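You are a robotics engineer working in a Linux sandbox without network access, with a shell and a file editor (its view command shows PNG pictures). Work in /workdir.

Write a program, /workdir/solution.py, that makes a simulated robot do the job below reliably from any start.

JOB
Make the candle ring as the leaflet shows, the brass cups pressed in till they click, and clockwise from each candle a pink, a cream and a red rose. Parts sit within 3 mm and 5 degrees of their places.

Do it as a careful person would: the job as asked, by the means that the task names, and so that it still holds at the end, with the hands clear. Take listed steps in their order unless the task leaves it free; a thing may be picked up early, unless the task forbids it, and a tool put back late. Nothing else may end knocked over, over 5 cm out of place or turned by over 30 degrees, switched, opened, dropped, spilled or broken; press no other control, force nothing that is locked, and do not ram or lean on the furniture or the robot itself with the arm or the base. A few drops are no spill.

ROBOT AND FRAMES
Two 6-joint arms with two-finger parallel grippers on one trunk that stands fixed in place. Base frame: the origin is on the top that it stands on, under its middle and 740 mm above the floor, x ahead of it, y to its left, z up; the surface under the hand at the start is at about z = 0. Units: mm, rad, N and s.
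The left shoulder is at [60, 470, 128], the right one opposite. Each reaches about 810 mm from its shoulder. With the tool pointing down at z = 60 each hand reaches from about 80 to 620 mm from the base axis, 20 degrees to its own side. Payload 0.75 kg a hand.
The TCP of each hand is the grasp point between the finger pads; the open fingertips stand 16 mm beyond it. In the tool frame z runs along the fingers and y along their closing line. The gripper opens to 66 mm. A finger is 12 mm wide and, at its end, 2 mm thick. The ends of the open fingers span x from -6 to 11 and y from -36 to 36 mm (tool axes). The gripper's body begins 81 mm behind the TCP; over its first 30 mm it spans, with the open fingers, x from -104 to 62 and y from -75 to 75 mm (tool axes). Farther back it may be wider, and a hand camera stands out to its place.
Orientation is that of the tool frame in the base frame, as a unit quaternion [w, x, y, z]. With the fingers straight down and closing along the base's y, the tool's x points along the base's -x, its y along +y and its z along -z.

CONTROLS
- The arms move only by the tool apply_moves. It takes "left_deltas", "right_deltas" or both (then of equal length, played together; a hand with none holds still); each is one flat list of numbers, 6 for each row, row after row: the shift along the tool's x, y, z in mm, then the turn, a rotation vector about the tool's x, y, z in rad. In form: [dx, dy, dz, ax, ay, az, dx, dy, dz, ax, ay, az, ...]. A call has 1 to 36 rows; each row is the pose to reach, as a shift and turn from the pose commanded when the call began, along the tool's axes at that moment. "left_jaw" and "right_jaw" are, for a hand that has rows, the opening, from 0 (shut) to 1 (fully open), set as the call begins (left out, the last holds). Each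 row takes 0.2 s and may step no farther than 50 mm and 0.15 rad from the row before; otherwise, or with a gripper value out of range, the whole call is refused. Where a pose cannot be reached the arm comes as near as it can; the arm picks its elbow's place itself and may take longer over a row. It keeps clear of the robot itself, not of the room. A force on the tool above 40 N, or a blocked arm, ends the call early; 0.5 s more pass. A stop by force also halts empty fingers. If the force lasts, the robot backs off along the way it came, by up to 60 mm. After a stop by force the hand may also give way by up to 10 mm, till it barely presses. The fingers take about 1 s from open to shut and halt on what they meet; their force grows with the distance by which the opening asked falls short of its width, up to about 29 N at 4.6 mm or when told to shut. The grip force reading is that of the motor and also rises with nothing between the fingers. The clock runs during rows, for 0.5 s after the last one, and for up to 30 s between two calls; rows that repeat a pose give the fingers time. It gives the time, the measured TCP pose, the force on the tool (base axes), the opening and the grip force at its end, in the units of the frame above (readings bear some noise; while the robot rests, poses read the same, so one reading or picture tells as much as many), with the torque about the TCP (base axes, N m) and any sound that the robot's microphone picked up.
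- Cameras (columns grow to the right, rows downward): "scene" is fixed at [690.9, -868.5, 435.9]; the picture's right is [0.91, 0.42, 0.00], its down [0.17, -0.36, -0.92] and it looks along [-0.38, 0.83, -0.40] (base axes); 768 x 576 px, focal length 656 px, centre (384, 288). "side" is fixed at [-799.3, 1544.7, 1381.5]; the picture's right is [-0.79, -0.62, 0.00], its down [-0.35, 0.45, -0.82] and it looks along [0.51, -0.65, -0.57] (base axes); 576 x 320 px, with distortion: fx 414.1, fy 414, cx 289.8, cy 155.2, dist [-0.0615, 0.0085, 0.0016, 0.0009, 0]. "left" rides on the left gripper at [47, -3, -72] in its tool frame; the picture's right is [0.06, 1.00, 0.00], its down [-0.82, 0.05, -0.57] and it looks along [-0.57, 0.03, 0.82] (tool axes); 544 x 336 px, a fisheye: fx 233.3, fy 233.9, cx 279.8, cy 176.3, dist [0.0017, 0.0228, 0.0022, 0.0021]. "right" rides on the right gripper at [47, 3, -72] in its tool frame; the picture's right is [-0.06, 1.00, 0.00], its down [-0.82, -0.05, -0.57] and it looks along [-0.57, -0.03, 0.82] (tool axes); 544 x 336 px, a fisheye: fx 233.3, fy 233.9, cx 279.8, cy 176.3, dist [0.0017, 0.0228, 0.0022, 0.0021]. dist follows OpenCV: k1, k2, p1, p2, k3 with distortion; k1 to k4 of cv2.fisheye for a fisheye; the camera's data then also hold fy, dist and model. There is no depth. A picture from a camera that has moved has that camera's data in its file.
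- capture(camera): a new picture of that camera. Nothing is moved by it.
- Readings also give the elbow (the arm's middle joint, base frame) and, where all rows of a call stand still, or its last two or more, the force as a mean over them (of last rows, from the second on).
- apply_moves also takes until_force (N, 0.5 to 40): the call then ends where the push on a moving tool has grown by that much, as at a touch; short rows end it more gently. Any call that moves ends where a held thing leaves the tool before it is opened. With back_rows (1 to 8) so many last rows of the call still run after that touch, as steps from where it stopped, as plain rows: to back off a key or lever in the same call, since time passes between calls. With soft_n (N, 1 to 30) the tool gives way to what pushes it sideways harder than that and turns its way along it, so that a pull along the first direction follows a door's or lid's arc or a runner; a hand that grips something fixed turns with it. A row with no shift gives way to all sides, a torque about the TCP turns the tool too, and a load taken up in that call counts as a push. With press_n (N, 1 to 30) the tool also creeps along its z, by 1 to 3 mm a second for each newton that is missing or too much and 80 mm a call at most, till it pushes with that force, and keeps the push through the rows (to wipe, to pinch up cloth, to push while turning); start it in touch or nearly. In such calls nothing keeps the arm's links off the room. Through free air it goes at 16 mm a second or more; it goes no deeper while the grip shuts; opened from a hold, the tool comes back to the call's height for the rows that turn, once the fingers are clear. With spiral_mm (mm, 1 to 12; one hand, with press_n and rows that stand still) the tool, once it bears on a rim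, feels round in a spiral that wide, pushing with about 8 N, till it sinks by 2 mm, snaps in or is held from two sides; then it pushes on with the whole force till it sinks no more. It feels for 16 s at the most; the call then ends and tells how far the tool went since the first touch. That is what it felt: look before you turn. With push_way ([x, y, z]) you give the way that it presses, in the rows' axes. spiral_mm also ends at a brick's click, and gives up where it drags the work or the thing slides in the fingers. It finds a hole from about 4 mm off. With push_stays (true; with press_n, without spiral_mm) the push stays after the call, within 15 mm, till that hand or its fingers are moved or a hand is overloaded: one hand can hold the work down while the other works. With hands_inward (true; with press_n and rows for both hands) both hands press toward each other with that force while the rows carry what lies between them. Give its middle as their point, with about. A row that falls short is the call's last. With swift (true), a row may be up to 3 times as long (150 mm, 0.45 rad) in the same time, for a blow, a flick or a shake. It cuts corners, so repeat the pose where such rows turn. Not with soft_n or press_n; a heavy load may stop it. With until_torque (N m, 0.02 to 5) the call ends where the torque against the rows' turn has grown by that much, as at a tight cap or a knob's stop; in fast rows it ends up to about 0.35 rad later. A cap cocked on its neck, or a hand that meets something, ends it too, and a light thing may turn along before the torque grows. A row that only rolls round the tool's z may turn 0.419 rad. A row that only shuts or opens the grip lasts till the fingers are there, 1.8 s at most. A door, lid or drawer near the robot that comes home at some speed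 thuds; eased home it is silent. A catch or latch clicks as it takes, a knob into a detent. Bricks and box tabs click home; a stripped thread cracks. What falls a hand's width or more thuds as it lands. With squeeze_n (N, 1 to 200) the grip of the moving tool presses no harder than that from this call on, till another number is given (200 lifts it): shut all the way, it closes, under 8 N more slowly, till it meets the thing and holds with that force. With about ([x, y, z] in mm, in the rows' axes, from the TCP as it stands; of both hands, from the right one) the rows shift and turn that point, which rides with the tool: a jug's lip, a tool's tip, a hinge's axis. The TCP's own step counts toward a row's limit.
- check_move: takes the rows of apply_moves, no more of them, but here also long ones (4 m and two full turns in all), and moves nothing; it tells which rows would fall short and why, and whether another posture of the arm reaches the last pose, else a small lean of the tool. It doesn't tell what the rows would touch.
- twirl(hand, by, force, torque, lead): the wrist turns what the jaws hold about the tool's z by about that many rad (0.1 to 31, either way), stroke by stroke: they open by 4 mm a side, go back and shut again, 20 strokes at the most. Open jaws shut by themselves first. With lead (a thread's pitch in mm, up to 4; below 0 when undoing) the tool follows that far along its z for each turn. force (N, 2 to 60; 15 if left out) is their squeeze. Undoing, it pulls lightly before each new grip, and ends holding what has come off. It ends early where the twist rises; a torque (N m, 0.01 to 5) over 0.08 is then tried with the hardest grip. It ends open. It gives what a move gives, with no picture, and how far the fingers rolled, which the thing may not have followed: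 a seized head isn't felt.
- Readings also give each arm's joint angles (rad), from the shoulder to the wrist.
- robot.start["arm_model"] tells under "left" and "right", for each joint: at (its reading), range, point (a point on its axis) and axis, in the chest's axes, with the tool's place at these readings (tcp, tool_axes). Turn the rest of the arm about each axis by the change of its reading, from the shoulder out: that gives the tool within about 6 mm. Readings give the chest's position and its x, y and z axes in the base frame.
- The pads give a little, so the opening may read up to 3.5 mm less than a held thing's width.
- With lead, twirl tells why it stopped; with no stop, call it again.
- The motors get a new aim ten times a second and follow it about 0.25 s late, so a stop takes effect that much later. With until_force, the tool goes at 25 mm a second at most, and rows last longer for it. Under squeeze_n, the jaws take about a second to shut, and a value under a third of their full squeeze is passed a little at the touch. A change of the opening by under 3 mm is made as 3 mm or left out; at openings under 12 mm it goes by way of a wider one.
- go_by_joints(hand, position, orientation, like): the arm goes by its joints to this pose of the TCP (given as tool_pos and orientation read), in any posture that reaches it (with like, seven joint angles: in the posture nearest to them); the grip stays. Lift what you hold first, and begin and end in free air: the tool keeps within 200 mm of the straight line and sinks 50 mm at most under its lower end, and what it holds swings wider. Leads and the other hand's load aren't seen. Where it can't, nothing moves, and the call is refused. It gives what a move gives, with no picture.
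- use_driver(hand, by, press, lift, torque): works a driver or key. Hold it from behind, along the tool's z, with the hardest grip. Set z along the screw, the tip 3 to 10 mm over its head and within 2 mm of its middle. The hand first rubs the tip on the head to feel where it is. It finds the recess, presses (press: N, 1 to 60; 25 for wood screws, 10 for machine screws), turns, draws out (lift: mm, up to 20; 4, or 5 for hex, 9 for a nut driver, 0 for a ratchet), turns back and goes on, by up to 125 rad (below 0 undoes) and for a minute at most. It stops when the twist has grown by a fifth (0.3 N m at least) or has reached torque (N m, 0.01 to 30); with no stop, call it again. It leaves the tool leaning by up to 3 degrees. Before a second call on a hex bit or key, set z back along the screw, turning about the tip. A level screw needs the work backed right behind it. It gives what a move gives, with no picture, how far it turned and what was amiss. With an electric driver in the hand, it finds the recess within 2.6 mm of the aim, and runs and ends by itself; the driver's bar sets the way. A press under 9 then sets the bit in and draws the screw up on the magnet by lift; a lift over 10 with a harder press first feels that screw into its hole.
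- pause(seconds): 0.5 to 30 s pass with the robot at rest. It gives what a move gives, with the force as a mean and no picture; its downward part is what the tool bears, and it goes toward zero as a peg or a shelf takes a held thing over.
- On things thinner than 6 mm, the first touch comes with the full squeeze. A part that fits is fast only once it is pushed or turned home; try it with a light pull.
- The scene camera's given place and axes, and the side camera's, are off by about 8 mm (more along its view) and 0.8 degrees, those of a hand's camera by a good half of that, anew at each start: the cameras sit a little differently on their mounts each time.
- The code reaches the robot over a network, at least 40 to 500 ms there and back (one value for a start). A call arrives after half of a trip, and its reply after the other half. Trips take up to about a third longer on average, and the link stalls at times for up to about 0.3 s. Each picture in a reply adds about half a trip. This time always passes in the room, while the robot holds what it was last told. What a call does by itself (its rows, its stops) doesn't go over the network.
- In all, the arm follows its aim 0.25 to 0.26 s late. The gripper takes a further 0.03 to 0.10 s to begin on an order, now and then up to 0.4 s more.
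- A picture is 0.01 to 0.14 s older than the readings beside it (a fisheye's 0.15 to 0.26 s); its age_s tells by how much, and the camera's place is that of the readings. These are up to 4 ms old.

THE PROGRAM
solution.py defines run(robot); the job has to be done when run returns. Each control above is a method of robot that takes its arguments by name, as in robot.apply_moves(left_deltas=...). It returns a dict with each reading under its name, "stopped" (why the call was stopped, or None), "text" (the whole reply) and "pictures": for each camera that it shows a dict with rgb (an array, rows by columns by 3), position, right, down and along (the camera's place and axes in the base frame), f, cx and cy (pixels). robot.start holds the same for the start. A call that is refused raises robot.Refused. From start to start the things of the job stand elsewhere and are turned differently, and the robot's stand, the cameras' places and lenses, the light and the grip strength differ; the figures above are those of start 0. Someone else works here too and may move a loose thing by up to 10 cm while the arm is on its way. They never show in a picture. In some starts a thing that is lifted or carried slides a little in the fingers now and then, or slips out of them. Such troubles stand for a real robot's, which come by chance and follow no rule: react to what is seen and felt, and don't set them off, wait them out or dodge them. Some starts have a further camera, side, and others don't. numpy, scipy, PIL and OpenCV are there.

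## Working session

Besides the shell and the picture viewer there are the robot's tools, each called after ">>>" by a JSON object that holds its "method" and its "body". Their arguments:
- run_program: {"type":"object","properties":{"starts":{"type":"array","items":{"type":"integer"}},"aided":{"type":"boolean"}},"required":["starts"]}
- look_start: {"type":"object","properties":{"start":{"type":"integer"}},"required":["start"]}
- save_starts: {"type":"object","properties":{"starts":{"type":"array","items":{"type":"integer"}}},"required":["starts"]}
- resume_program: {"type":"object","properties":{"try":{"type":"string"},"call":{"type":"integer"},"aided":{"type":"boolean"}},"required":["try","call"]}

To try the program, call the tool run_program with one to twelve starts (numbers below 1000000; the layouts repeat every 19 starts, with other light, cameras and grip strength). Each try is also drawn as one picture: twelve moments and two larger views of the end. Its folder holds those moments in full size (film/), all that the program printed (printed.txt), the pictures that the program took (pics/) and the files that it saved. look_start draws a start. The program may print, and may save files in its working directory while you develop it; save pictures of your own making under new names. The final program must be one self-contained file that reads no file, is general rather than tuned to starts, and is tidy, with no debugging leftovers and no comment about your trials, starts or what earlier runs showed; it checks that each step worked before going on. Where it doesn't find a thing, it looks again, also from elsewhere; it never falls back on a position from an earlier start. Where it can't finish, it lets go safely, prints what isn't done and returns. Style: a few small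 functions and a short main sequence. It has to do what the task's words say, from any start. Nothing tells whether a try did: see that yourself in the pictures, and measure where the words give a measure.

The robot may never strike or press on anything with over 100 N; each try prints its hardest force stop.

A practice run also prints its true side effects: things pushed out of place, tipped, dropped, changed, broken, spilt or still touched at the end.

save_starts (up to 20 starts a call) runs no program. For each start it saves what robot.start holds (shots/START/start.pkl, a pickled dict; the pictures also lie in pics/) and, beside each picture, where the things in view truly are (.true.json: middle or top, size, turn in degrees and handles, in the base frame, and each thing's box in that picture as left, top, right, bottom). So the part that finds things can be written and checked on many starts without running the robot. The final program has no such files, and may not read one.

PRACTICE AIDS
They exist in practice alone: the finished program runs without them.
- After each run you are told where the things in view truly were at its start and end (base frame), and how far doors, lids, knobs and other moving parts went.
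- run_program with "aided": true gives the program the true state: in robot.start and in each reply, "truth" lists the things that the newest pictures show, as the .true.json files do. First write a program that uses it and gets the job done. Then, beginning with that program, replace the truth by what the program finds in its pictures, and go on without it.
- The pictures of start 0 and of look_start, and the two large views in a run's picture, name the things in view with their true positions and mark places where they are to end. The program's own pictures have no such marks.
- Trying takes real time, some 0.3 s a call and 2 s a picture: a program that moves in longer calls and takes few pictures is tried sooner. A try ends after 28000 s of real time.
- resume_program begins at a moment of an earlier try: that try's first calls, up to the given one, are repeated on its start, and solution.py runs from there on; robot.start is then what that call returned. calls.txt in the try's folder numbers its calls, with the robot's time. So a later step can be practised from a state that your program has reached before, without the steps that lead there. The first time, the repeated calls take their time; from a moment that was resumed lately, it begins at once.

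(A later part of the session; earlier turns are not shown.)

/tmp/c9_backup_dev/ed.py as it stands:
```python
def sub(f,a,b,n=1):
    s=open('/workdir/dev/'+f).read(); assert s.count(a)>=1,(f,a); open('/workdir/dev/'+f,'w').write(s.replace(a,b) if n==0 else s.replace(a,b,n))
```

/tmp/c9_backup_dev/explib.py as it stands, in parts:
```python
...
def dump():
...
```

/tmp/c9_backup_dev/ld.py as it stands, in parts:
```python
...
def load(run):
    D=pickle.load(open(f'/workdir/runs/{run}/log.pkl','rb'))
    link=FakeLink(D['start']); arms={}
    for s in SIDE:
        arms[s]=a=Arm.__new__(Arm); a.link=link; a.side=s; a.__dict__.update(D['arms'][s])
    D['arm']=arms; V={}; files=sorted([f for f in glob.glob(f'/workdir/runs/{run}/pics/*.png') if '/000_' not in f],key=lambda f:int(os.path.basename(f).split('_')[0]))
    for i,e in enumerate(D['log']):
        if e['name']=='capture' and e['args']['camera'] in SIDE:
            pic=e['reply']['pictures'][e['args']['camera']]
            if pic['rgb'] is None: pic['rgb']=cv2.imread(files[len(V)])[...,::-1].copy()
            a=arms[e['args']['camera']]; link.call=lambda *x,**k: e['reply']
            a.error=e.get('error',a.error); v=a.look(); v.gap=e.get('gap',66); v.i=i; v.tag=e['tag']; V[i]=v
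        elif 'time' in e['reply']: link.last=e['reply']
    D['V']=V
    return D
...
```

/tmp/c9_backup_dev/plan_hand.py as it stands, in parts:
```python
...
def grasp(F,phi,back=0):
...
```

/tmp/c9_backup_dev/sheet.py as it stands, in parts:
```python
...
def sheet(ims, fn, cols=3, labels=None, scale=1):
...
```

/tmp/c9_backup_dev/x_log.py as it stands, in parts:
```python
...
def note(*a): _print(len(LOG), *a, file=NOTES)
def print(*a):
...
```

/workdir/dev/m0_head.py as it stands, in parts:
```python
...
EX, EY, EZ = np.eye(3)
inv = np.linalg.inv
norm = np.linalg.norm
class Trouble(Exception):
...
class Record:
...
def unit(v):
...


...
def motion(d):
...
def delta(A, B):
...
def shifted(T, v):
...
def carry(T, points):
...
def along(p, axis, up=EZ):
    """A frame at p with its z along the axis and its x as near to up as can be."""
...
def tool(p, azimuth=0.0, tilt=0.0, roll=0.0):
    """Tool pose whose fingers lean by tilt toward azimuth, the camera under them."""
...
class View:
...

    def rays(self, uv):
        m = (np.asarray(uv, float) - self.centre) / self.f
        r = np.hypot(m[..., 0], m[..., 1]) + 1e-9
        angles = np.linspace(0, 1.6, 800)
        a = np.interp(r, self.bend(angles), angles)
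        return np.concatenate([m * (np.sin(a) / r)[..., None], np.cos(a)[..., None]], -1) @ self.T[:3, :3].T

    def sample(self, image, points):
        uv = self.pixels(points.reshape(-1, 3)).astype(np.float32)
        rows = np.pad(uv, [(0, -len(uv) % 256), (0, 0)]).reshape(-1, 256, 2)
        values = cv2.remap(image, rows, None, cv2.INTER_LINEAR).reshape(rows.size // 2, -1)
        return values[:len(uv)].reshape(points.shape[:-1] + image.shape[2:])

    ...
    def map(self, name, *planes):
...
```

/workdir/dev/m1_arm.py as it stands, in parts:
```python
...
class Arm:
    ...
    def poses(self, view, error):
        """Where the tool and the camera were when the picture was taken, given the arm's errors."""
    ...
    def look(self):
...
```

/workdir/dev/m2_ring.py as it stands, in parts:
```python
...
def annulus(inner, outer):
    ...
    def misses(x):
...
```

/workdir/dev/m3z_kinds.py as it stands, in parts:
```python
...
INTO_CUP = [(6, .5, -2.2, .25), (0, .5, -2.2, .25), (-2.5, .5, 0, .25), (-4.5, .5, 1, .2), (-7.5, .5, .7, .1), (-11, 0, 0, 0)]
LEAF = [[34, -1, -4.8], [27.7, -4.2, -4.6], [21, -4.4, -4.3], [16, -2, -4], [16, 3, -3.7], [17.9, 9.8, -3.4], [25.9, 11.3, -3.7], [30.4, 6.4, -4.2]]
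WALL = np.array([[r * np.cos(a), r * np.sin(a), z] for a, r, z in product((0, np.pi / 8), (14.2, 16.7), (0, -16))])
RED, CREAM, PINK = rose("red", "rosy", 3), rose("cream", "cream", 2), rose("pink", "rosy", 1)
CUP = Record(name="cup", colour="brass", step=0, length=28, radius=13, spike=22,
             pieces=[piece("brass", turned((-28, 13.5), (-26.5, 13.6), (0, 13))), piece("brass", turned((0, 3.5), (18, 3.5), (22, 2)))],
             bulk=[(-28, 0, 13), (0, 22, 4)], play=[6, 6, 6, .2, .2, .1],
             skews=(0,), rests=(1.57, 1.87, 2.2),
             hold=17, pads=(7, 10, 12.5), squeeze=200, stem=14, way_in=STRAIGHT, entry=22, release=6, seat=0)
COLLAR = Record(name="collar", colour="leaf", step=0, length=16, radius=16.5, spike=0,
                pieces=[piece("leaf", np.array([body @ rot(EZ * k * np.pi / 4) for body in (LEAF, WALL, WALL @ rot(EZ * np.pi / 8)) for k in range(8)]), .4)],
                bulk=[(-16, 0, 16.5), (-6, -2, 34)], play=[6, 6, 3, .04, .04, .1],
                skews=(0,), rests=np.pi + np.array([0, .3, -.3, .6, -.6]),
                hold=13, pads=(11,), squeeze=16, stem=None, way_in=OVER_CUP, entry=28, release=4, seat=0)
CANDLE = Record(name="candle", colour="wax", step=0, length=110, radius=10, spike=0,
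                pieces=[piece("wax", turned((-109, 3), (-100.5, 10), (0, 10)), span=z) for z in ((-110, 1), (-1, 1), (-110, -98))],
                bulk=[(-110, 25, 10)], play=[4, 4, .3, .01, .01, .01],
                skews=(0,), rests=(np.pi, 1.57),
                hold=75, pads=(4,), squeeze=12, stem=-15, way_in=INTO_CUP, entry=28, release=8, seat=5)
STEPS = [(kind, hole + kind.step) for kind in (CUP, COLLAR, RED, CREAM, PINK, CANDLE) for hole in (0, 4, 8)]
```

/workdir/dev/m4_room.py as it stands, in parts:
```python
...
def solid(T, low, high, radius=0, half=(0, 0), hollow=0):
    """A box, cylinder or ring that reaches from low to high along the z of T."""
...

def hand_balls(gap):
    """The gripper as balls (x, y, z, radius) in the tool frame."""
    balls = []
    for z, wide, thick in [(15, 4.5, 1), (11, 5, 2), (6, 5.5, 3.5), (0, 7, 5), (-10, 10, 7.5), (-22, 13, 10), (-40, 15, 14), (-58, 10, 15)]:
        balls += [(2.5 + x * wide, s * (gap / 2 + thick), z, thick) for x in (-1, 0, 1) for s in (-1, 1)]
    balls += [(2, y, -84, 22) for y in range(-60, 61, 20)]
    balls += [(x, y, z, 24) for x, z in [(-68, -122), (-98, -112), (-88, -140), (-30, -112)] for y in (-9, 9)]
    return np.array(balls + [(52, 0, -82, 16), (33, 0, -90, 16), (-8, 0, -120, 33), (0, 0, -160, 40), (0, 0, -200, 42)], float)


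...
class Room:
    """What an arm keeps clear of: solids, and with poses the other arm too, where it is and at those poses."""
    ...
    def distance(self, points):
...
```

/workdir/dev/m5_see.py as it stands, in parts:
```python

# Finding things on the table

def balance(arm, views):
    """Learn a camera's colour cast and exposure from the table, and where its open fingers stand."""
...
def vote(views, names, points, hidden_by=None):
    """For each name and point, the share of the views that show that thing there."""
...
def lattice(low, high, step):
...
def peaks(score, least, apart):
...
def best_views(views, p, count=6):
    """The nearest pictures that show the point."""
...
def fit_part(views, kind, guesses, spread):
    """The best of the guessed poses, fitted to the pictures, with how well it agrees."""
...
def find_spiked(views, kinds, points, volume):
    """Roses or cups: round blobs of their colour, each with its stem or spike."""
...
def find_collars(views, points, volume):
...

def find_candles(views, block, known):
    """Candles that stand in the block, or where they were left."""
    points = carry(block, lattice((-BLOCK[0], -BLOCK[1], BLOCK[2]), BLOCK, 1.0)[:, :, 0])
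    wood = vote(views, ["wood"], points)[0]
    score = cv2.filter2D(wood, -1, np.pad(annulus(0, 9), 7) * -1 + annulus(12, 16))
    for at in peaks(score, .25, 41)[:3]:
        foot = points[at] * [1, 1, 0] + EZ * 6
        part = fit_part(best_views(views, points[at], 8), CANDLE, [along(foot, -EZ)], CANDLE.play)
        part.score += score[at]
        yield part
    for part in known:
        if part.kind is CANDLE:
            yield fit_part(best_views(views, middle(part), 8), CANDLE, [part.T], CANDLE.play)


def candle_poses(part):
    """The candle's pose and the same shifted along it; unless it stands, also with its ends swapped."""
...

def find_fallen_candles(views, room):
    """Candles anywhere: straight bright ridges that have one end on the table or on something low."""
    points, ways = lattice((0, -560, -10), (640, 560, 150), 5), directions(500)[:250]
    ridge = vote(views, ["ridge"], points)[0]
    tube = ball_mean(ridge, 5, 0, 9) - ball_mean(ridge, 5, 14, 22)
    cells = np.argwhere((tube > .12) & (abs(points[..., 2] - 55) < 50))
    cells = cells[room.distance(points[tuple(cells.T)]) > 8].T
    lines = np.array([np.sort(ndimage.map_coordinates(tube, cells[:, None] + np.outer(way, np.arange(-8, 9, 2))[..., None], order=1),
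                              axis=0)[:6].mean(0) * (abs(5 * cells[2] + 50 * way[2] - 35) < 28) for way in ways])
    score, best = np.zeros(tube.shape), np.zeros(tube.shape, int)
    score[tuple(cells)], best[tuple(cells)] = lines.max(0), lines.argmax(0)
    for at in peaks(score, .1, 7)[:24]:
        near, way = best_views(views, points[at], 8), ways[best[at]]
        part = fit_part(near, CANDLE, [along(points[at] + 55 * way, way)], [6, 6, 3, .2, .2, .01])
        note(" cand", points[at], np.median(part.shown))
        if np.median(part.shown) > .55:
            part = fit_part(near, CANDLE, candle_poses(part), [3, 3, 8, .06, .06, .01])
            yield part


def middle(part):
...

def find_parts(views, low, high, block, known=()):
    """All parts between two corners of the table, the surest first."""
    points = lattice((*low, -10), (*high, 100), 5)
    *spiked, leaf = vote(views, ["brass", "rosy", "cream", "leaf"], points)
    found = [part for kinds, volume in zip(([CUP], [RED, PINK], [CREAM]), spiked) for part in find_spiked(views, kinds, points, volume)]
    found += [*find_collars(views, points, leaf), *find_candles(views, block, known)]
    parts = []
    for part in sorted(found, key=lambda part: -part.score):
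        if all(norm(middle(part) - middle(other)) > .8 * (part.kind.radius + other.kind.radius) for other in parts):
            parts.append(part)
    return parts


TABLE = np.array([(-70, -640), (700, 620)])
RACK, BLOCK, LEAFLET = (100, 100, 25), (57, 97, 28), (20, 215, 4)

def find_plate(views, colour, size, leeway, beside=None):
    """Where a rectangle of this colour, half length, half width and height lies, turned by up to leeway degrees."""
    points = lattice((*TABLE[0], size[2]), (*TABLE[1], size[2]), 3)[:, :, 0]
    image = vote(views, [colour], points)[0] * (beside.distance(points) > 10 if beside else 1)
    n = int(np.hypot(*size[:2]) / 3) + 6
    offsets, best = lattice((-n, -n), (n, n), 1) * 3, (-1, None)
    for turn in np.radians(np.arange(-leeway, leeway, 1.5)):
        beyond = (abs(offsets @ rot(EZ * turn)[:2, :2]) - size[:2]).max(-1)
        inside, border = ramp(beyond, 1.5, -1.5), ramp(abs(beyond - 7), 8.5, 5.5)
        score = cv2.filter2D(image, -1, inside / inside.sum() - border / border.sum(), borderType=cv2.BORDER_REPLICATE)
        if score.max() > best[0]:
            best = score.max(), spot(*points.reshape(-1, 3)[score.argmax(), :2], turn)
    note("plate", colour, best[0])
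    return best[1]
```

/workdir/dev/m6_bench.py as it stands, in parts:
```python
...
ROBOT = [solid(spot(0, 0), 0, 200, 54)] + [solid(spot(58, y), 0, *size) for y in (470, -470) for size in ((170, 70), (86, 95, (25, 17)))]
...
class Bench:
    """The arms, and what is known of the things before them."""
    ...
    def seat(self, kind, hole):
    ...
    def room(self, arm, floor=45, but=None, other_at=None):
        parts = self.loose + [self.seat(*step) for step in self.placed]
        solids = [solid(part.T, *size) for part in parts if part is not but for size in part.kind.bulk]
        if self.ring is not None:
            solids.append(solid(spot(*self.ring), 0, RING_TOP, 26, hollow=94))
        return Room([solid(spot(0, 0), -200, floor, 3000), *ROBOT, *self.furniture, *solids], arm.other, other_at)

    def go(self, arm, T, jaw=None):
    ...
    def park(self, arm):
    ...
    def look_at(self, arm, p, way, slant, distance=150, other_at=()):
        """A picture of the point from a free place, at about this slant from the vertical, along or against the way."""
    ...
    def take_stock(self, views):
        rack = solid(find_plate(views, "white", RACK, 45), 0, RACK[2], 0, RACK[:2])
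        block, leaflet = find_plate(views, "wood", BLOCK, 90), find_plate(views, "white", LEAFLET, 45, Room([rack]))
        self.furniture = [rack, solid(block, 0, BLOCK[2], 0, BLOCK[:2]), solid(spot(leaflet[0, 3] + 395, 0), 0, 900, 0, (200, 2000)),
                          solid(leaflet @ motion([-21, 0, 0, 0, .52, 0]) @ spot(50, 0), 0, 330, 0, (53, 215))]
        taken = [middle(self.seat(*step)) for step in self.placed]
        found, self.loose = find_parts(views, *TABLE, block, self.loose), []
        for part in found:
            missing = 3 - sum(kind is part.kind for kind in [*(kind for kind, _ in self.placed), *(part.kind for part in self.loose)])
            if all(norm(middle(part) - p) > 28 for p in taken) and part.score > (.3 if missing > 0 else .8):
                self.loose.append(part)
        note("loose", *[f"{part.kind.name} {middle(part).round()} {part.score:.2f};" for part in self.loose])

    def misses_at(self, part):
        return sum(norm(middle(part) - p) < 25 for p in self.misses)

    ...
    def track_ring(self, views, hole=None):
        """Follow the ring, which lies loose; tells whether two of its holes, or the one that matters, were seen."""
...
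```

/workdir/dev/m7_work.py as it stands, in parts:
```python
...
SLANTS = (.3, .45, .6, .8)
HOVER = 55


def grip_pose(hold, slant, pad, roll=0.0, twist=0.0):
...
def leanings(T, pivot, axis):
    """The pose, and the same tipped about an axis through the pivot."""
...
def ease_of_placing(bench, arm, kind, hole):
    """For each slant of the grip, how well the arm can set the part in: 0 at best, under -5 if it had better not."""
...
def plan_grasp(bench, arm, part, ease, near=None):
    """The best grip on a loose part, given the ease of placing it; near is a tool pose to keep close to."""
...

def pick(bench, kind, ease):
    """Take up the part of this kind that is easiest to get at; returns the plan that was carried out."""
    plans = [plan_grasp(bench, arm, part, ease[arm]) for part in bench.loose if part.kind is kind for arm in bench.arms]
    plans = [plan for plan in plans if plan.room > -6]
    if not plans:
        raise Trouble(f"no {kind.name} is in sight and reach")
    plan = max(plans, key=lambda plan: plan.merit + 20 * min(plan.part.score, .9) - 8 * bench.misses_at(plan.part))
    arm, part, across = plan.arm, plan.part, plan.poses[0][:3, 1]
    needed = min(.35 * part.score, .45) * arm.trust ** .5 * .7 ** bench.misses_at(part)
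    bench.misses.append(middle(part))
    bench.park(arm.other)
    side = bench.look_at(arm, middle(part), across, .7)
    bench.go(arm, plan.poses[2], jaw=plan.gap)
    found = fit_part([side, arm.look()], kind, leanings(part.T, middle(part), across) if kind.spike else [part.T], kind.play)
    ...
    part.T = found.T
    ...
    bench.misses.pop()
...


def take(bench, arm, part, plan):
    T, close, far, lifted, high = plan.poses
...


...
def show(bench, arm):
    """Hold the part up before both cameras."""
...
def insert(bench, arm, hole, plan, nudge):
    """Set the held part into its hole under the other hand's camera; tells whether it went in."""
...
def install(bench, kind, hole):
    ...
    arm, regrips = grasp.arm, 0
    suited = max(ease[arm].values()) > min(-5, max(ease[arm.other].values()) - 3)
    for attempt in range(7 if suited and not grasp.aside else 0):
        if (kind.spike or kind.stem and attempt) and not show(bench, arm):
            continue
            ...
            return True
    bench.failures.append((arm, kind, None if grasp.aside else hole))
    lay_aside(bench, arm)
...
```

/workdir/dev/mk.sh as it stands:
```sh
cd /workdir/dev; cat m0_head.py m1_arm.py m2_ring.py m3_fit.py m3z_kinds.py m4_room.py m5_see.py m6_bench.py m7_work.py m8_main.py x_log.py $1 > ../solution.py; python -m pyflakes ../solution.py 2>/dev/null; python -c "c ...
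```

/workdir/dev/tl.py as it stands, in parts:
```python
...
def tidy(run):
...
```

```bash
cd /workdir/dev; cat > e0.py <<'EOF'
from tl import *
import ld; ld.note=lambda *a:None
b,V,first=tidy('027_start51')
keys=list(V); print(keys[-120:])
last=[V[k] for k in keys if 857<=k<=985]
print(len(last),[ (v.i,v.arm.side[0]) for v in last])
b.placed=[(CUP,0),(CUP,4)]
print(b.track_ring(last), b.ring)
b.take_stock(last)
for p in b.loose: print(p.kind.name, middle(p).round(), p.T[:3,2], '%.2f'%p.score)
for f in b.furniture: print(inv(f[0])[:3,3], f[1])
cup=[p for p in b.loose if p.kind is CUP][0]
vs=best_views(last,middle(cup),6)
sheet([v.rgb for v in vs],'/tmp/a.png',3,[str(v.i) for v in vs])
pickle.dump((b.ring,b.furniture,[(p.kind.name,p.T,p.score) for p in b.loose],[a.error for a in b.arms]),open('/tmp/s51.pkl','wb'))
EOF
python e0.py
```

```text
[613, 616, 619, 622, 625, 628, 631, 634, 637, 640, 643, 647, 650, 653, 656, 659, 662, 665, 669, 672, 675, 679, 682, 685, 688, 691, 694, 697, 700, 703, 706, 709, 712, 715, 718, 722, 725, 728, 732, 735, 738, 741, 744, 747, 751, 754, 757, 760, 763, 766, 769, 772, 775, 778, 781, 784, 787, 791, 795, 798, 801, 804, 807, 810, 813, 816, 819, 822, 825, 828, 831, 834, 838, 841, 844, 847, 850, 853, 857, 860, 863, 866, 869, 873, 876, 879, 882, 885, 888, 891, 894, 897, 900, 903, 906, 909, 912, 915, 920, 923, 926, 929, 932, 935, 938, 941, 944, 947, 950, 953, 956, 959, 962, 965, 968, 972, 975, 978, 982, 985]
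42 [(857, 'l'), (860, 'l'), (863, 'l'), (866, 'l'), (869, 'l'), (873, 'l'), (876, 'l'), (879, 'l'), (882, 'l'), (885, 'l'), (888, 'l'), (891, 'l'), (894, 'l'), (897, 'l'), (900, 'l'), (903, 'l'), (906, 'l'), (909, 'l'), (912, 'l'), (915, 'l'), (920, 'r'), (923, 'r'), (926, 'r'), (929, 'r'), (932, 'r'), (935, 'r'), (938, 'r'), (941, 'r'), (944, 'r'), (947, 'r'), (950, 'r'), (953, 'r'), (956, 'r'), (959, 'r'), (962, 'r'), (965, 'r'), (968, 'r'), (972, 'r'), (975, 'r'), (978, 'r'), (982, 'r'), (985, 'r')]
True [343.36   1.05   0.04]
pink rose [231. 450.  23.] [-1.   -0.09 -0.04] 1.50
collar [ 285. -289.    8.] [-0.01  0.   -1.  ] 1.48
pink rose [322. 450.  22.] [-0.44 -0.9  -0.03] 1.48
collar [ 283. -411.    8.] [ 0.   -0.01 -1.  ] 1.46
pink rose [437. 452.  21.] [-1.    0.    0.01] 1.46
red rose [185. 202.  23.] [0.86 0.5  0.06] 1.42
collar [  59. -273.    8.] [-0.   -0.01 -1.  ] 1.41
red rose [520. 236.  22.] [-1.    0.05 -0.  ] 1.39
red rose [468. 352.  23.] [-0.81 -0.57  0.14] 1.30
cream rose [114. 303.  20.] [-0.15 -0.99 -0.04] 1.28
cream rose [113. -23.  22.] [0.69 0.72 0.03] 1.26
cup [501.  82.  13.] [ 0.57  0.82 -0.01] 1.23
cream rose [464. 115.  25.] [ 0.14  0.99 -0.09] 1.21
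candle [ 432. -205.   61.] [-0. -0. -1.] 1.09
candle [ 432. -273.   61.] [ 0. -0. -1.] 1.04
candle [ 433. -341.   61.] [ 0.  0. -1.] 1.01
[335.  266.   12.5] (100, 100, 12.5, 0, 0)
[ 398. -271.   14.] (57, 97, 14.0, 0, 0)
[967.   0. 450.] (200, 2000, 450.0, 0, 0)
[676.34 250.73 118.35] (53, 215, 165.0, 0, 0)
```

View /tmp/a.png

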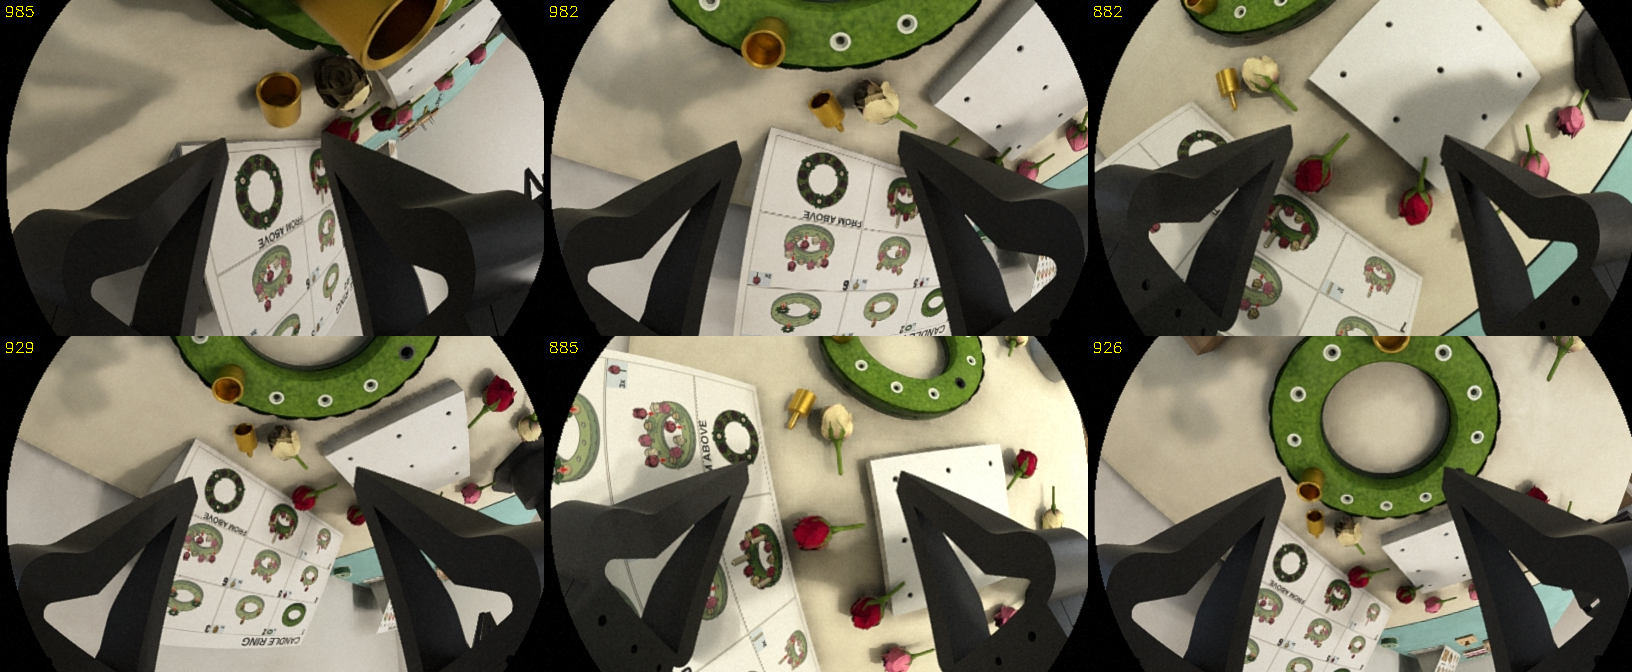

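```bash
cd /workdir/dev; cat > e1.py <<'EOF'
from ld import *
import time
start=pickle.load(open('/workdir/shots/51/start.pkl','rb')); b=Bench(Record(start=start))
K={k.name:k for k in (CUP,COLLAR,CANDLE,RED,CREAM,PINK)}
b.ring,b.furniture,L,E=pickle.load(open('/tmp/s51.pkl','rb')); b.loose=[Record(kind=K[n],T=T,score=s) for n,T,s in L]; b.placed=[(CUP,0),(CUP,4)]
for a,e in zip(b.arms,E): a.error=e
cup=[p for p in b.loose if p.kind is CUP][0]; rose=min([p for p in b.loose if p is not cup],key=lambda p:norm(middle(p)-middle(cup)))
ease={a:ease_of_placing(b,a,CUP,8) for a in b.arms}; print([list(e.values()) for e in ease.values()])
def tell(name,part):
    for a in b.arms:
        t0=time.time(); p=plan_grasp(b,a,part,ease[a]); print(name,a.side,'room %.1f merit %.1f'%(p.room,p.merit), getattr(p,'aside',None), getattr(p,'gap',None),p.poses[0][:3,2] if hasattr(p,'poses') else '', '%.1fs'%(time.time()-t0))
tell('as is',cup)
CUP.skews=(0,.4,-.4); tell('skews',cup); CUP.skews=(0,)
tell('rose',rose)
b.loose.remove(rose); tell('no rose',cup)
EOF
python e1.py
```

```text
[[-3.0, -1.4999999999999996, 0.0, -2.000000000000001], [-3.0, -1.4999999999999996, 0.0, -2.000000000000001]]
as is left room -9.3 merit -41.1 0 33.0 [ 0.48  0.31 -0.82] 0.5s
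as is right room -8.8 merit -41.1 False 33.0 [ 0.1   0.77 -0.63] 0.3s
skews left room -6.1 merit -33.8 True 33.0 [ 0.4   0.15 -0.9 ] 1.7s
skews right room -3.3 merit -28.7 True 33.0 [-0.03  0.86 -0.51] 1.0s
rose left room 9.0 merit 2.0 0 59.0 [ 0.22 -0.29 -0.93] 0.4s
rose right room 5.1 merit -10.9 True 53.0 [ 0.48  0.41 -0.77] 1.6s
no rose left room 7.9 merit 1.6 0 44 [ 0.21 -0.15 -0.97] 0.1s
no rose right room -8.8 merit -41.2 False 33.0 [ 0.1   0.77 -0.63] 0.3s
```

```bash
cd /workdir/dev; mkdir -p old/c10a; cp m*.py old/c10a/; cat > /tmp/e.py <<'EOF'
import sys; sys.path.insert(0,'/workdir/dev')
from ed import sub
s=open('/workdir/dev/m0_head.py').read()
a=s.index('    def rays(self, uv):'); b=s.index('    def sample(self, image, points):')
open('/workdir/dev/x_rays.txt','w').write(s[a:b])
open('/workdir/dev/m0_head.py','w').write(s[:a]+s[b:])

sub('m3z_kinds.py','''bulk=[(-110, 25, 10)], play=[4, 4, .3, .01, .01, .01],''','''bulk=[(-110, 25, 10)], play=[4, 4, 8, .08, .08, .01],''')
sub('m3z_kinds.py','''hold=75, pads=(4,),''','''hold=75, pads=(4, 8),''')
sub('m3z_kinds.py','''LEAF = [''','''UPRIGHT = [4, 4, .3, .01, .01, .01]
LEAF = [''')
s=open('/workdir/dev/m5_see.py').read()
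a=s.index('def find_candles('); b=s.index('def find_fallen_candles(')
s=s[:a]+'''def refit(views, part):
    """The part fitted anew, from near the pose that it had."""
    if part.kind is not CANDLE:
        guesses = leanings(part.T, middle(part), unit(np.cross(part.T[:3, 2], EZ + 1e-6))) if part.kind.spike else [part.T]
    elif part.T[2, 2] < -.999:
        return fit_part(views, CANDLE, [part.T], UPRIGHT)
    else:
        guesses = [part.T @ motion([0, 0, far, 0, 0, 0]) for far in (0, 11, -11)]
        guesses += [T @ motion([0, 0, -CANDLE.length, 0, np.pi, 0]) for T in guesses if T[2, 2] > -.9]
    return fit_part(views, part.kind, guesses, part.kind.play)


'''+s[b:]
open('/tmp/m5_try.py','w').write(s)
EOF
python /tmp/e.py; grep -n "rays" *.py | head; grep -n "leanings" m*.py
```

```text
cam.py:25:    def rays(self, uv, T=None):
cam.py:37:        d = self.rays(uv)
m7_work.py:32:def leanings(T, pivot, axis):
m7_work.py:96:    found = fit_part([side, arm.look()], kind, leanings(part.T, middle(part), across) if kind.spike else [part.T], kind.play)
m7_work.py:134:    found = fit_part(views, kind, [*leanings(T, hand[:3, 3], hand[:3, 1]), *slid], spread)
```

```bash
cd /workdir/dev; cat > /tmp/e.py <<'EOF'
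import sys; sys.path.insert(0,'/workdir/dev')
from ed import sub
sub('m3z_kinds.py','play=[4, 4, 8, .08, .08, .01]','play=[4, 4, 8, .06, .06, .01]')
s=open('/workdir/dev/m5_see.py').read()
a=s.index('def find_candles('); b=s.index('def find_fallen_candles(')
s=s[:a]+'''def fit_candle(views, T, upright):
    """A candle near the pose T. Unless it stands upright, it may be shifted along its length and have its ends swapped."""
    swaps = [np.eye(4), motion([0, 0, -CANDLE.length, 0, np.pi, 0])][:2 if T[2, 2] > -.9 else 1]
    poses = [T @ motion([0, 0, far, 0, 0, 0]) @ swap for far in (0, 11, -11) for swap in swaps]
    return fit_part(views, CANDLE, [T], UPRIGHT) if upright else fit_part(views, CANDLE, poses, CANDLE.play)


def find_standing_candles(views, block):
    points = carry(block, lattice((-BLOCK[0], -BLOCK[1], BLOCK[2]), BLOCK, 1.0)[:, :, 0])
    wood = vote(views, ["wood"], points)[0]
    score = cv2.filter2D(wood, -1, np.pad(annulus(0, 9), 7) * -1 + annulus(12, 16))
    for at in peaks(score, .25, 41)[:3]:
        part = fit_candle(best_views(views, points[at], 8), along(points[at] * [1, 1, 0] + EZ * 6, -EZ), True)
        part.score += score[at]
        if np.median(part.shown) > .4:
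            yield part


'''+s[b:]
s=s.replace('''        note(" cand", points[at], np.median(part.shown))
        if np.median(part.shown) > .55:
            part = fit_part(near, CANDLE, candle_poses(part), [3, 3, 8, .06, .06, .01])
            yield part
''','''        if np.median(part.shown) > .55 and np.median((part := fit_candle(near, part.T, False)).shown) > .68:
            part.score = np.median(part.shown)
            yield part
''')
a=s.index('def find_parts('); b=s.index('TABLE = ')
s=s[:a]+'''def find_parts(views, block, candles, room):
    """All parts on the table, the surest first; so many candles are to be found."""
    points = lattice((*TABLE[0], -10), (*TABLE[1], 100), 5)
    *spiked, leaf = vote(views, ["brass", "rosy", "cream", "leaf"], points)
    found = [part for kinds, volume in zip(([CUP], [RED, PINK], [CREAM]), spiked) for part in find_spiked(views, kinds, points, volume)]
    found += [*find_collars(views, points, leaf), *(standing := [*find_standing_candles(views, block)])]
    found += find_fallen_candles(views, room) if len(standing) < candles else []
    parts = []
    for part in sorted(found, key=lambda part: -part.score):
        if all(norm(middle(part) - middle(other)) > .8 * (part.kind.radius + other.kind.radius) for other in parts):
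            parts.append(part)
    return parts


'''+s[b:]
t=s[s.index('TABLE = '):s.index('def find_plate')]
s=s.replace(t,'').replace('# Finding things on the table\n\n','# Finding things on the table\n\n'+t)
open('/workdir/dev/m5_see.py','w').write(s)
EOF
python /tmp/e.py; sed -n 1,12p m5_see.py; cat cc.py
```

```text
# Finding things on the table

TABLE = np.array([(-70, -640), (700, 620)])
RACK, BLOCK, LEAFLET = (100, 100, 25), (57, 97, 28), (20, 215, 4)


def balance(arm, views):
    """Learn a camera's colour cast and exposure from the table, and where its open fingers stand."""
    pictures = np.array([view.rgb for view in views if view.arm is arm])
    table = pictures[:, :200:4, 60:480:4].reshape(-1, 3).astype(float)
from ld import *
def unpack(d): v=View.__new__(View); vars(v).update(d); v.arm=Record(**d['arm']); return v
C=[(r,n,[*map(unpack,vs)],F,rel and [*map(unpack,rel)]) for r,n,vs,F,rel in pickle.load(open('/tmp/cand2.pkl','rb'))]
def strip(v,T,img,z=np.arange(-120,25,.5),s=np.arange(-20,20.1,.5)):
    ax=T[:3,2]; ac=unit(np.cross(ax,T[:3,3]-v.T[:3,3]))
    return v.sample(img,T[:3,3]+z[:,None,None]*ax+s[None,:,None]*ac)
```

```bash
cd /workdir/dev; cat > /tmp/e.py <<'EOF'
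import sys; sys.path.insert(0,'/workdir/dev')
from ed import sub
sub('m5_see.py','.shown) > .68:','.shown) > .7:')
sub('m6_bench.py','''        taken = [middle(self.seat(*step)) for step in self.placed]
        found, self.loose = find_parts(views, *TABLE, block, self.loose), []
        for part in found:
            missing = 3 - sum(kind is part.kind for kind in [*(kind for kind, _ in self.placed), *(part.kind for part in self.loose)])
            if all(norm(middle(part) - p) > 28 for p in taken) and part.score > (.3 if missing > 0 else .8):
                self.loose.append(part)
''','''        taken, self.loose = [middle(self.seat(*step)) for step in self.placed], []
        for part in find_parts(views, block, self.missing(CANDLE), Room(ROBOT + self.furniture[2:])):
            if all(norm(middle(part) - p) > 28 for p in taken) and part.score > (.3 if self.missing(part.kind) > 0 else .8):
                self.loose.append(part)
''')
sub('m6_bench.py','''    def misses_at(self, part):''','''    def missing(self, kind):
        return 3 - sum(placed is kind for placed, _ in self.placed) - sum(part.kind is kind for part in self.loose)

    def misses_at(self, part):''')
EOF
python /tmp/e.py
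cat > b6.py <<'EOF'
# pick views of candles in the 025 logs
from ld import *
import ld; ld.note=lambda *a:None
for run in sorted(r for r in os.listdir('/workdir/runs') if r.startswith('025'))[int(sys.argv[1])::2]:
    D=load(run); out=run
    for n,S in D['snaps'].items():
        if not str(D['log'][n]['tag']).startswith('candle'): continue
        vs=[v for i,v in D['V'].items() if i>=n][:2]
        Ts=[(T,s) for k,T,s in S['loose'] if k=='candle']; T,s=min(Ts,key=lambda t:norm(t[0][:2,3]-(vs[1].tool[:3,3]+65*vs[1].tool[:3,2])[:2]))
        f=fit_candle(vs,T,True); out+=' | %s tr%.2f d%.1f'%(f.shown,vs[0].arm.trust,norm(delta(T,f.T)[:3]))
        g=fit_candle(vs,shifted(T,[30,25,0]),True); out+=' (off %s)'%g.shown
    print(out,flush=True)
EOF
(python b6.py 0 > /tmp/o0.txt 2>&1 & python b6.py 1 > /tmp/o1.txt 2>&1; wait); cat /tmp/o0.txt /tmp/o1.txt
```

```text
025_start19 | [0.71 0.69] tr1.00 d0.9 (off [0.05 0.21]) | [0.77 0.71] tr1.00 d0.3 (off [0.12 0.22]) | [0.72 0.64] tr1.00 d0.4 (off [0.03 0.04])
025_start22 | [0.71 0.69] tr1.00 d0.5 (off [0.02 0.15]) | [0.75 0.68] tr1.00 d1.0 (off [0.1  0.35]) | [0.67 0.68] tr1.00 d0.9 (off [0.02 0.19])
025_start28 | [0.69 0.57] tr1.00 d0.4 (off [0.05 0.21]) | [0.72 0.68] tr1.00 d0.8 (off [0.13 0.08]) | [0.7  0.73] tr1.00 d0.4 (off [0.2  0.08])
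025_start31 | [0.7  0.71] tr1.00 d0.5 (off [0.17 0.13]) | [0.7  0.62] tr1.00 d0.2 (off [0.06 0.12]) | [0.69 0.64] tr1.00 d0.5 (off [0.28 0.05])
025_start36 | [0.73 0.72] tr1.00 d0.4 (off [0.09 0.11]) | [0.71 0.68] tr1.00 d0.1 (off [0.06 0.2 ]) | [0.62 0.69] tr1.00 d0.2 (off [0.22 0.08])
025_start20 | [0.69 0.68] tr1.00 d0.3 (off [0.12 0.32]) | [0.78 0.63] tr1.00 d0.4 (off [0.17 0.26]) | [0.71 0.74] tr1.00 d0.4 (off [0.2  0.13])
025_start27 | [0.64 0.68] tr1.00 d0.4 (off [0.09 0.03]) | [0.75 0.69] tr1.00 d0.2 (off [0.29 0.12]) | [0.75 0.57] tr1.00 d0.3 (off [0.28 0.29])
025_start30 | [0.7  0.68] tr1.00 d0.7 (off [0.16 0.15]) | [0.66 0.68] tr1.00 d1.5 (off [0.15 0.03]) | [0.7  0.67] tr1.00 d0.2 (off [0.21 0.09])
025_start35 | [0.65 0.68] tr1.00 d0.7 (off [0.08 0.22]) | [0.68 0.68] tr1.00 d1.2 (off [0.   0.13]) | [0.67 0.71] tr1.00 d1.1 (off [0.2  0.14])
025_start37 | [0.7  0.72] tr1.00 d0.7 (off [0.1 0.2]) | [0.73 0.68] tr1.00 d0.2 (off [0.24 0.32]) | [0.73 0.68] tr1.00 d0.3 (off [0.22 0.42])
```

```bash
cd /workdir/runs; grep -h "    at " 02[1-6]_*/notes.txt | sed 's/.*room \([-0-9.]*\) gap.*/\1/' | sort -n | awk '{a[int($1+100)-100]++} END{for(k in a) print k, a[k]}' | sort -n | tr '\n' ';'; echo; grep -A1 "    at .*room -" 02[1-6]_*/notes.txt | grep -v '^--' | cut -c1-150
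```

```text
-2 1;2 1;4 2;5 1;6 8;7 10;8 28;9 247;
025_start37/notes.txt:272     at [ 1.01  0.35  0.81 -0.01 -0.    0.  ] room -1.9 gap 44
025_start37/notes.txt-274     gap 25.9
```

```bash
cd /workdir/dev; cat > /tmp/e.py <<'EOF'
import sys; sys.path.insert(0,'/workdir/dev')
from ed import sub
s=open('/workdir/dev/m7_work.py').read()
a=s.index('def pick('); b=s.index('def take(')
s=s[:a]+'''def best_grasp(bench, parts, ease):
    """The best grip by either arm on any of these parts, or None."""
    plans = [plan for part in parts for arm in bench.arms if (plan := plan_grasp(bench, arm, part, ease[arm])).room > TIGHT]
    return max(plans, key=lambda plan: plan.merit + 20 * min(plan.part.score, .9) - 8 * bench.misses_at(plan.part), default=None)


def pick(bench, kind, ease):
    """Take up the part of this kind that is easiest to get at, or else one that lies in its way; returns the plan that was carried out."""
    parts = [part for part in bench.loose if part.kind is kind]
    if not (plan := best_grasp(bench, parts, ease)) or plan.room < TIGHT / 2:
        close = [other for other in bench.loose for part in parts if Room(bulk(other)).distance(middle(part)) < kind.radius + 25]
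        plan = best_grasp(bench, close, ease)
    if not plan:
        raise Trouble(f"no {kind.name} is in sight and reach")
    arm, part = plan.arm, plan.part
    bench.park(arm.other)
    look_closely(bench, arm, part, plan)
    if (plan := plan_grasp(bench, arm, part, ease[arm], plan.poses[0])).room < TIGHT:
        raise Trouble(f"a {part.kind.name} is out of reach")
    take(bench, arm, part, plan)
    bench.misses.pop()
    return plan


def look_closely(bench, arm, part, plan):
    """Correct a loose part's pose by two close pictures, from the side and from where the hand is to set out."""
    kind, across = part.kind, plan.poses[0][:3, 1]
    needed = min(.35 * part.score, .45) * arm.trust ** .5 * .7 ** bench.misses_at(part)
    bench.misses.append(middle(part))
    side = bench.look_at(arm, middle(part), across, .7)
    bench.go(arm, plan.poses[2], jaw=plan.gap)
    views, guesses = [side, arm.look()], leanings(part.T, middle(part), across) if kind.spike else [part.T]
    found = fit_candle(views, part.T, part.T[2, 2] < -.999) if kind is CANDLE else fit_part(views, kind, guesses, kind.play)
    note("  pick", arm.side, middle(part), "room %.1f gap %.0f" % (plan.room, plan.gap), "shown", found.shown, "change", delta(part.T, found.T), "needed %.2f" % needed, "aside", plan.aside, kind.name)
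    part.T = found.T
    if found.shown.mean() < needed or found.shown[1] < needed / 3:
        raise Trouble(f"a {kind.name} is not where it was")


'''+s[b:]
s=s.replace('HOVER = 55\n','HOVER = 55\nTIGHT = -6\n')
s=s.replace('''    suited = max(ease[arm].values()) > min(-5, max(ease[arm.other].values()) - 3)
    for attempt in range(7 if suited and not grasp.aside else 0):
        if (kind.spike or kind.stem and attempt) and not show(bench, arm):''','''    usable = grasp.part.kind is kind and not grasp.aside
    suited = max(ease[arm].values()) > min(-5, max(ease[arm.other].values()) - 3)
    for attempt in range(7 if usable and suited else 0):
        if (kind.spike or kind.stem and (attempt or grasp.part.T[2, 2] > -.9)) and not show(bench, arm):''')
s=s.replace("bench.failures.append((arm, kind, None if grasp.aside else hole))","bench.failures.append((arm, kind, hole if usable else None))")
open('/workdir/dev/m7_work.py','w').write(s)
sub('m4_room.py','''def hand_balls(gap):''','''def bulk(part):
    return [solid(part.T, *size) for size in part.kind.bulk]


def hand_balls(gap):''')
sub('m6_bench.py','''solids = [solid(part.T, *size) for part in parts if part is not but for size in part.kind.bulk]''','''solids = [piece for part in parts if part is not but for piece in bulk(part)]''')
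sub('m6_bench.py','[piece for part in parts if part is not but for piece in bulk(part)]','[shape for part in parts if part is not but for shape in bulk(part)]')
EOF
python /tmp/e.py; cat >> e1.py <<'EOF'
b.loose.append(rose); parts=[cup]
close=[o for o in b.loose for part in parts if Room(bulk(o)).distance(middle(part))<CUP.radius+25]; print([p.kind.name for p in close])
p=best_grasp(b,close,ease); print(p.part.kind.name,p.arm.side,p.room)
EOF
python e1.py | tail -2
```

```text
['cup', 'cream rose']
cream rose left 9
```

```bash
cd /workdir/runs; grep -H "left the tool\|has left" 0[12]*/notes.txt 0[12]*/printed.txt 2>/dev/null | cut -c1-170 | sort -u | head -40; for r in 027_*; do echo $r $(grep -c Trouble $r/printed.txt) $(tail -1 $r/calls.txt | cut -c1-60); done
```

```text
020_start6/printed.txt:445 STOP collar 8 stopped in row 28 (right hand): the held thing left the tool; the commanded pose is now the measured one
020_start6/printed.txt:Trouble: the right arm stopped: stopped in row 28 (right hand): the held thing left the tool; the commanded pose is now the measured one
025_start31/notes.txt:139 STOP cup 0 stopped in row 5 (right hand): the held thing left the tool; the commanded pose is now the measured one
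025_start31/notes.txt:Trouble: the right arm stopped: stopped in row 5 (right hand): the held thing left the tool; the commanded pose is now the measured one
025_start31/printed.txt:140 Trouble: the right arm stopped: stopped in row 5 (right hand): the held thing left the tool; the commanded pose is now the measured one
027_start51/printed.txt:Trouble: the left arm stopped: stopped in row 6 (left hand): the held thing left the tool; the commanded pose is now the measured one
027_start51/printed.txt:Trouble: the right arm stopped: stopped in row 5 (right hand): the held thing left the tool; the commanded pose is now the measured one
027_start40 1 1325 2871.7 s apply_moves
027_start42 2 1477 3049.3 s apply_moves
027_start43 0 1166 2154.8 s apply_moves
027_start44 1 1322 2510.4 s apply_moves
027_start45 1 1318 2427.6 s apply_moves
027_start48 0 1256 2406.6 s apply_moves
027_start51 6 924 1719.7 s apply_moves
027_start52 7 1970 4040.3 s apply_moves
027_start53 1 1408 3019.1 s apply_moves
027_start54 0 1166 2298.6 s apply_moves
```

```bash
cd /workdir/runs; for r in 027_*; do echo "== $r"; grep Trouble $r/printed.txt | head -3; done; cd ../dev; python pr.py 025_start31 | head -12; sed -n 1,3p ../runs/027_start51/calls.txt; ls ../runs/027_start51/pics | sed -n 40,75p | tr '\n' ' '
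```

```text
== 027_start40
Trouble: a red rose is not where it was
== 027_start42
Trouble: a cream rose is not where it was
Trouble: a cream rose is not where it was
== 027_start43
== 027_start44
Trouble: a cup is not where it was
== 027_start45
Trouble: a cup is not where it was
== 027_start48
== 027_start51
Trouble: the right arm stopped: stopped in row 5 (right hand): the held thing left the tool; the commanded pose is now the measured one
Trouble: the left arm stopped: stopped in row 6 (left hand): the held thing left the tool; the commanded pose is now the measured one
Trouble: a cup is out of reach
== 027_start52
Trouble: a candle does not sit in its place
Trouble: no candle is in sight and reach
Trouble: no candle is in sight and reach
== 027_start53
Trouble: the fingers missed a cup
== 027_start54

126 survey: 18 loose
126 cup 0: pick r(128,-308,14) r8 s0.8 g26 STOP(the held thing left the tool; the commanded pose is now the )
  !! Trouble: the right arm stopped: stopped in row 5 (right hand): the held thing left the tool; the commanded pose is now the measured one
265 survey: 18 loose
265 cup 0: pick r(398,-426,13) r9 s0.8 g26 M0.6/2 Hl6 Hr26 M0.5/1 M0.6/0J0.6/0 L3 L7 P8 P13 ♪ P18 P23
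332 cup 4: pick r(568,-154,13) r8 s0.8 g26 M0.6/1 T1 Hl7 Hr26 M0.6/2 M0.5/0J0.5/0 L2 L3 P8 P13 ♪ P18 P23
398 cup 8: pick r(132,-308,14) r8 s0.8 g26 M0.6/1 T1 Hl6 Hr26 M0.6/2 M0.4/1J0.4/0 L3 L6 P8 P13 P18 ♪ P23 P28
472 collar 0: pick r(137,-205,8) r9 s0.7 g33 M0.7/1 L-2 L-1 O1 O1
512 collar 4: pick r(540,-305,8) r9 s0.7 g34 M0.6/3 M0.7/3 L-2 L-0 O0? O1
560 collar 8: pick r(211,-415,9) r9 s0.7 g33 M0.7/0 L1 L-0 O1 O1
600 red rose 3: pick l(204,150,21) r9 s0.8 g35 M0.5/5 T3 Hr4 Hl41 M0.6/2 M0.5/2J0.6/0 ~ L-0 L1 O2 O4
1 0.8 s go_by_joints
2 1.7 s go_by_joints
3 4.0 s apply_moves
065_left.png 069_left.json 069_left.png 073_left.json 073_left.png 077_left.json 077_left.png 081_left.json 081_left.png 086_right.json 086_right.png 089_right.json 089_right.png 093_right.json 093_right.png 097_right.json 097_right.png 100_right.json 100_right.png 104_right.json 104_right.png 107_right.json 107_right.png 111_right.json 111_right.png 114_right.json 114_right.png 118_right.json 118_right.png 121_right.json 121_right.png 125_right.json 125_right.png 128_right.json 128_right.png 132_right.json 
```

```bash
cd /workdir/dev; cat > e2.py <<'EOF'
from ld import *
D=load('025_start31')
for i in range(126,141):
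    e=D['log'][i]; r=e['reply']
    if 'time' in r: print(i,e['name'],len(e['args'].get('right_deltas',[]))//6,e['args'].get('right_jaw'),r['right_tool_pos'],r['right_finger_gap'],r['right_finger_force'],r['right_ft_force'],r['stopped'])
print(open('/workdir/runs/025_start31/notes.txt').read().split('== cup 0')[1][:700])
for e in D['log'][126:150]:
    for t in e['reply'].get('truth') or []:
        if 'cup' in t['name'] : print(t)
EOF
python e2.py; awk '{print $1,$2,$4}' ../runs/027_start51/calls.txt | sed -n 125,420p | awk '{printf "%s:%s ", $1, substr($3,1,3)} END{print ""}' | fold -w 220 | head -20
```

```text
126 apply_moves 12 1.0 [125.2, -315.7, 120.4] 65.9 0.0 [-0.3, 2.5, 0.3] None
127 pause 0 None [125.2, -315.7, 120.4] 65.9 0.1 [0.4, 2.1, -0.2] None
129 apply_moves 20 0.6666666666666666 [109.7, -286.2, 82.9] 43.9 0.0 [0.1, -0.4, 0.1] None
130 pause 0 None [109.7, -286.3, 82.9] 43.9 0.1 [-0.7, -0.1, 0.3] None
132 apply_moves 4 0.6666666666666666 [112.1, -291.1, 83.5] 43.9 0.1 [-0.1, 2.7, -1.7] None
133 apply_moves 6 None [122.4, -299.8, 48.4] 43.9 0.1 [-0.1, -0.4, -1.0] None
134 apply_moves 5 None [129.2, -306.1, 26.1] 43.9 0.0 [-0.9, -2.1, -0.1] None
135 apply_moves 3 None [128.8, -304.9, 25.5] 43.9 0.1 [0.4, -2.3, -0.7] None
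136 apply_moves 1 0.0 [128.4, -304.7, 25.5] 25.9 32.9 [0.6, -1.6, -0.3] None
137 apply_moves 1 0.0 [128.4, -304.6, 25.6] 25.9 33.0 [0.4, -2.5, -0.1] None
138 apply_moves 7 None [128.7, -306.4, 57.1] 0.0 24.0 [-0.8, -1.2, -0.7] stopped in row 5 (right hand): the held thing left the tool; the commanded pose is now the measured one
139 go_by_joints 0 None [128.7, -306.5, 57.1] 0.0 24.3 [-0.1, -0.8, 1.8] None
140 apply_moves 1 0.21212121212121213 [128.6, -306.7, 56.9] 14.0 0.2 [0.1, 0.2, 2.6] None
 t=247 cpu=20 wall=253 [349.86 -24.84   0.05]
126   ease [-inf -1.5  0.  -2. ] [-3.  -1.5  0.  -2. ]
132   pick right [ 127.62 -307.64   14.03] room 8.0 gap 44 shown [0.84 0.8 ] change [-0.17  0.02 -0.33 -0.01  0.05  0.01] needed 0.45 aside 0
136     at [-0.71  0.76 -0.83 -0.01  0.01  0.  ] room 9.0 gap 44
138     gap 25.9
139 STOP cup 0 stopped in row 5 (right hand): the held thing left the tool; the commanded pose is now the measured one
Trouble: the right arm stopped: stopped in row 5 (right hand): the held thing left the tool; the commanded pose is now the measured one
265    ring 2 89a78912346789ab [0.09 0.1  0.07] miss [0.2 0.2 0.1 0.1 0.4 0.3 0.3 0.4 0.3 0.2 0.3 0.1 0.2 0.5 0.5 0.4]
2
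125:cap 126:app 127:app 128:pau 129:cap 130:app 131:pau 132:cap 133:app 134:app 135:app 136:app 137:app 138:app 139:app 140:app 141:app 142:app 143:pau 144:cap 145:pau 146:cap 147:app 148:app 149:app 150:app 151:app 152:
app 153:app 154:app 155:pau 156:cap 157:app 158:app 159:app 160:app 161:app 162:app 163:app 164:pau 165:cap 166:pau 167:cap 168:app 169:pau 170:cap 171:app 172:pau 173:cap 174:pau 175:cap 176:app 177:app 178:app 179:app 
180:app 181:app 182:app 183:app 184:app 185:app 186:pau 187:cap 188:pau 189:cap 190:app 191:app 192:app 193:pau 194:cap 195:app 196:pau 197:cap 198:app 199:app 200:app 201:app 202:app 203:app 204:app 205:app 206:app 207:
pau 208:cap 209:pau 210:cap 211:app 212:app 213:app 214:app 215:app 216:app 217:app 218:app 219:pau 220:cap 221:app 222:app 223:app 224:app 225:app 226:app 227:app 228:app 229:pau 230:cap 231:pau 232:cap 233:app 234:pau 
235:cap 236:app 237:pau 238:cap 239:pau 240:cap 241:app 242:app 243:app 244:app 245:app 246:app 247:app 248:app 249:app 250:app 251:app 252:app 253:app 254:pau 255:cap 256:pau 257:cap 258:app 259:app 260:pau 261:cap 262:
app 263:pau 264:cap 265:app 266:app 267:app 268:app 269:app 270:app 271:app 272:app 273:go_ 274:app 275:app 276:app 277:app 278:pau 279:cap 280:app 281:pau 282:cap 283:app 284:pau 285:cap 286:app 287:pau 288:cap 289:app 
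290:pau 291:cap 292:app 293:pau 294:cap 295:app 296:pau 297:cap 298:app 299:pau 300:cap 301:app 302:pau 303:cap 304:app 305:pau 306:cap 307:app 308:pau 309:cap 310:app 311:pau 312:cap 313:app 314:pau 315:cap 316:app 317:
pau 318:cap 319:app 320:pau 321:cap 322:app 323:pau 324:cap 325:app 326:pau 327:cap 328:app 329:pau 330:cap 331:app 332:pau 333:cap 334:app 335:pau 336:cap 337:app 338:app 339:pau 340:cap 341:app 342:pau 343:cap 344:app 
345:pau 346:cap 347:app 348:pau 349:cap 350:app 351:pau 352:cap 353:app 354:pau 355:cap 356:app 357:pau 358:cap 359:app 360:pau 361:cap 362:app 363:pau 364:cap 365:app 366:pau 367:cap 368:app 369:pau 370:cap 371:app 372:
pau 373:cap 374:app 375:pau 376:cap 377:app 378:pau 379:cap 380:app 381:pau 382:cap 383:app 384:pau 385:cap 386:app 387:pau 388:cap 389:app 390:pau 391:cap 392:app 393:pau 394:cap 395:app 396:pau 397:cap 398:app 399:app 
400:pau 401:cap 402:app 403:pau 404:cap 405:app 406:app 407:app 408:app 409:app 410:app 411:app 412:app 413:app 414:app 415:go_ 416:app 417:app 418:app 419:app 420:pau 
```

```bash
cd /workdir/dev; cat > e3.py <<'EOF'
from ld import *
run=sys.argv[1]; lo,hi=map(int,sys.argv[2:4])
F=[f for f in sorted(glob.glob(f'/workdir/runs/{run}/pics/*.png'),key=lambda f:int(os.path.basename(f).split('_')[0])) if lo<=int(os.path.basename(f).split('_')[0])<=hi]
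print(' '.join(os.path.basename(f)[:-4].replace('_left','l').replace('_right','r') for f in F))
if len(F)<=16: sheet([cv2.imread(f)[...,::-1].copy() for f in F],'/tmp/a.png',4 if len(F)>9 else 3,[os.path.basename(f)[:-4] for f in F])
EOF
python e3.py 027_start53 120 480
```

```text
120r 123r 127r 130r 134r 137r 141r 144r 147r 151r 154r 160r 163r 178l 180r 194r 205l 207r 210l 214r 216l 232r 234l 240r 243r 254l 257l 260l 264l 267l 270l 273l 276l 280l 283l 286l 289l 292l 296l 299l 302l 305l 308l 312l 315l 319r 322r 326r 329r 332r 335r 338r 341r 345r 348r 351r 354r 357r 360r 364r 367r 370r 373r 376r 379r 384r 387r 399l 401r 412r 421l 423r 427l 431r 433l 446r 448l 453r 456r 467l 469r
```

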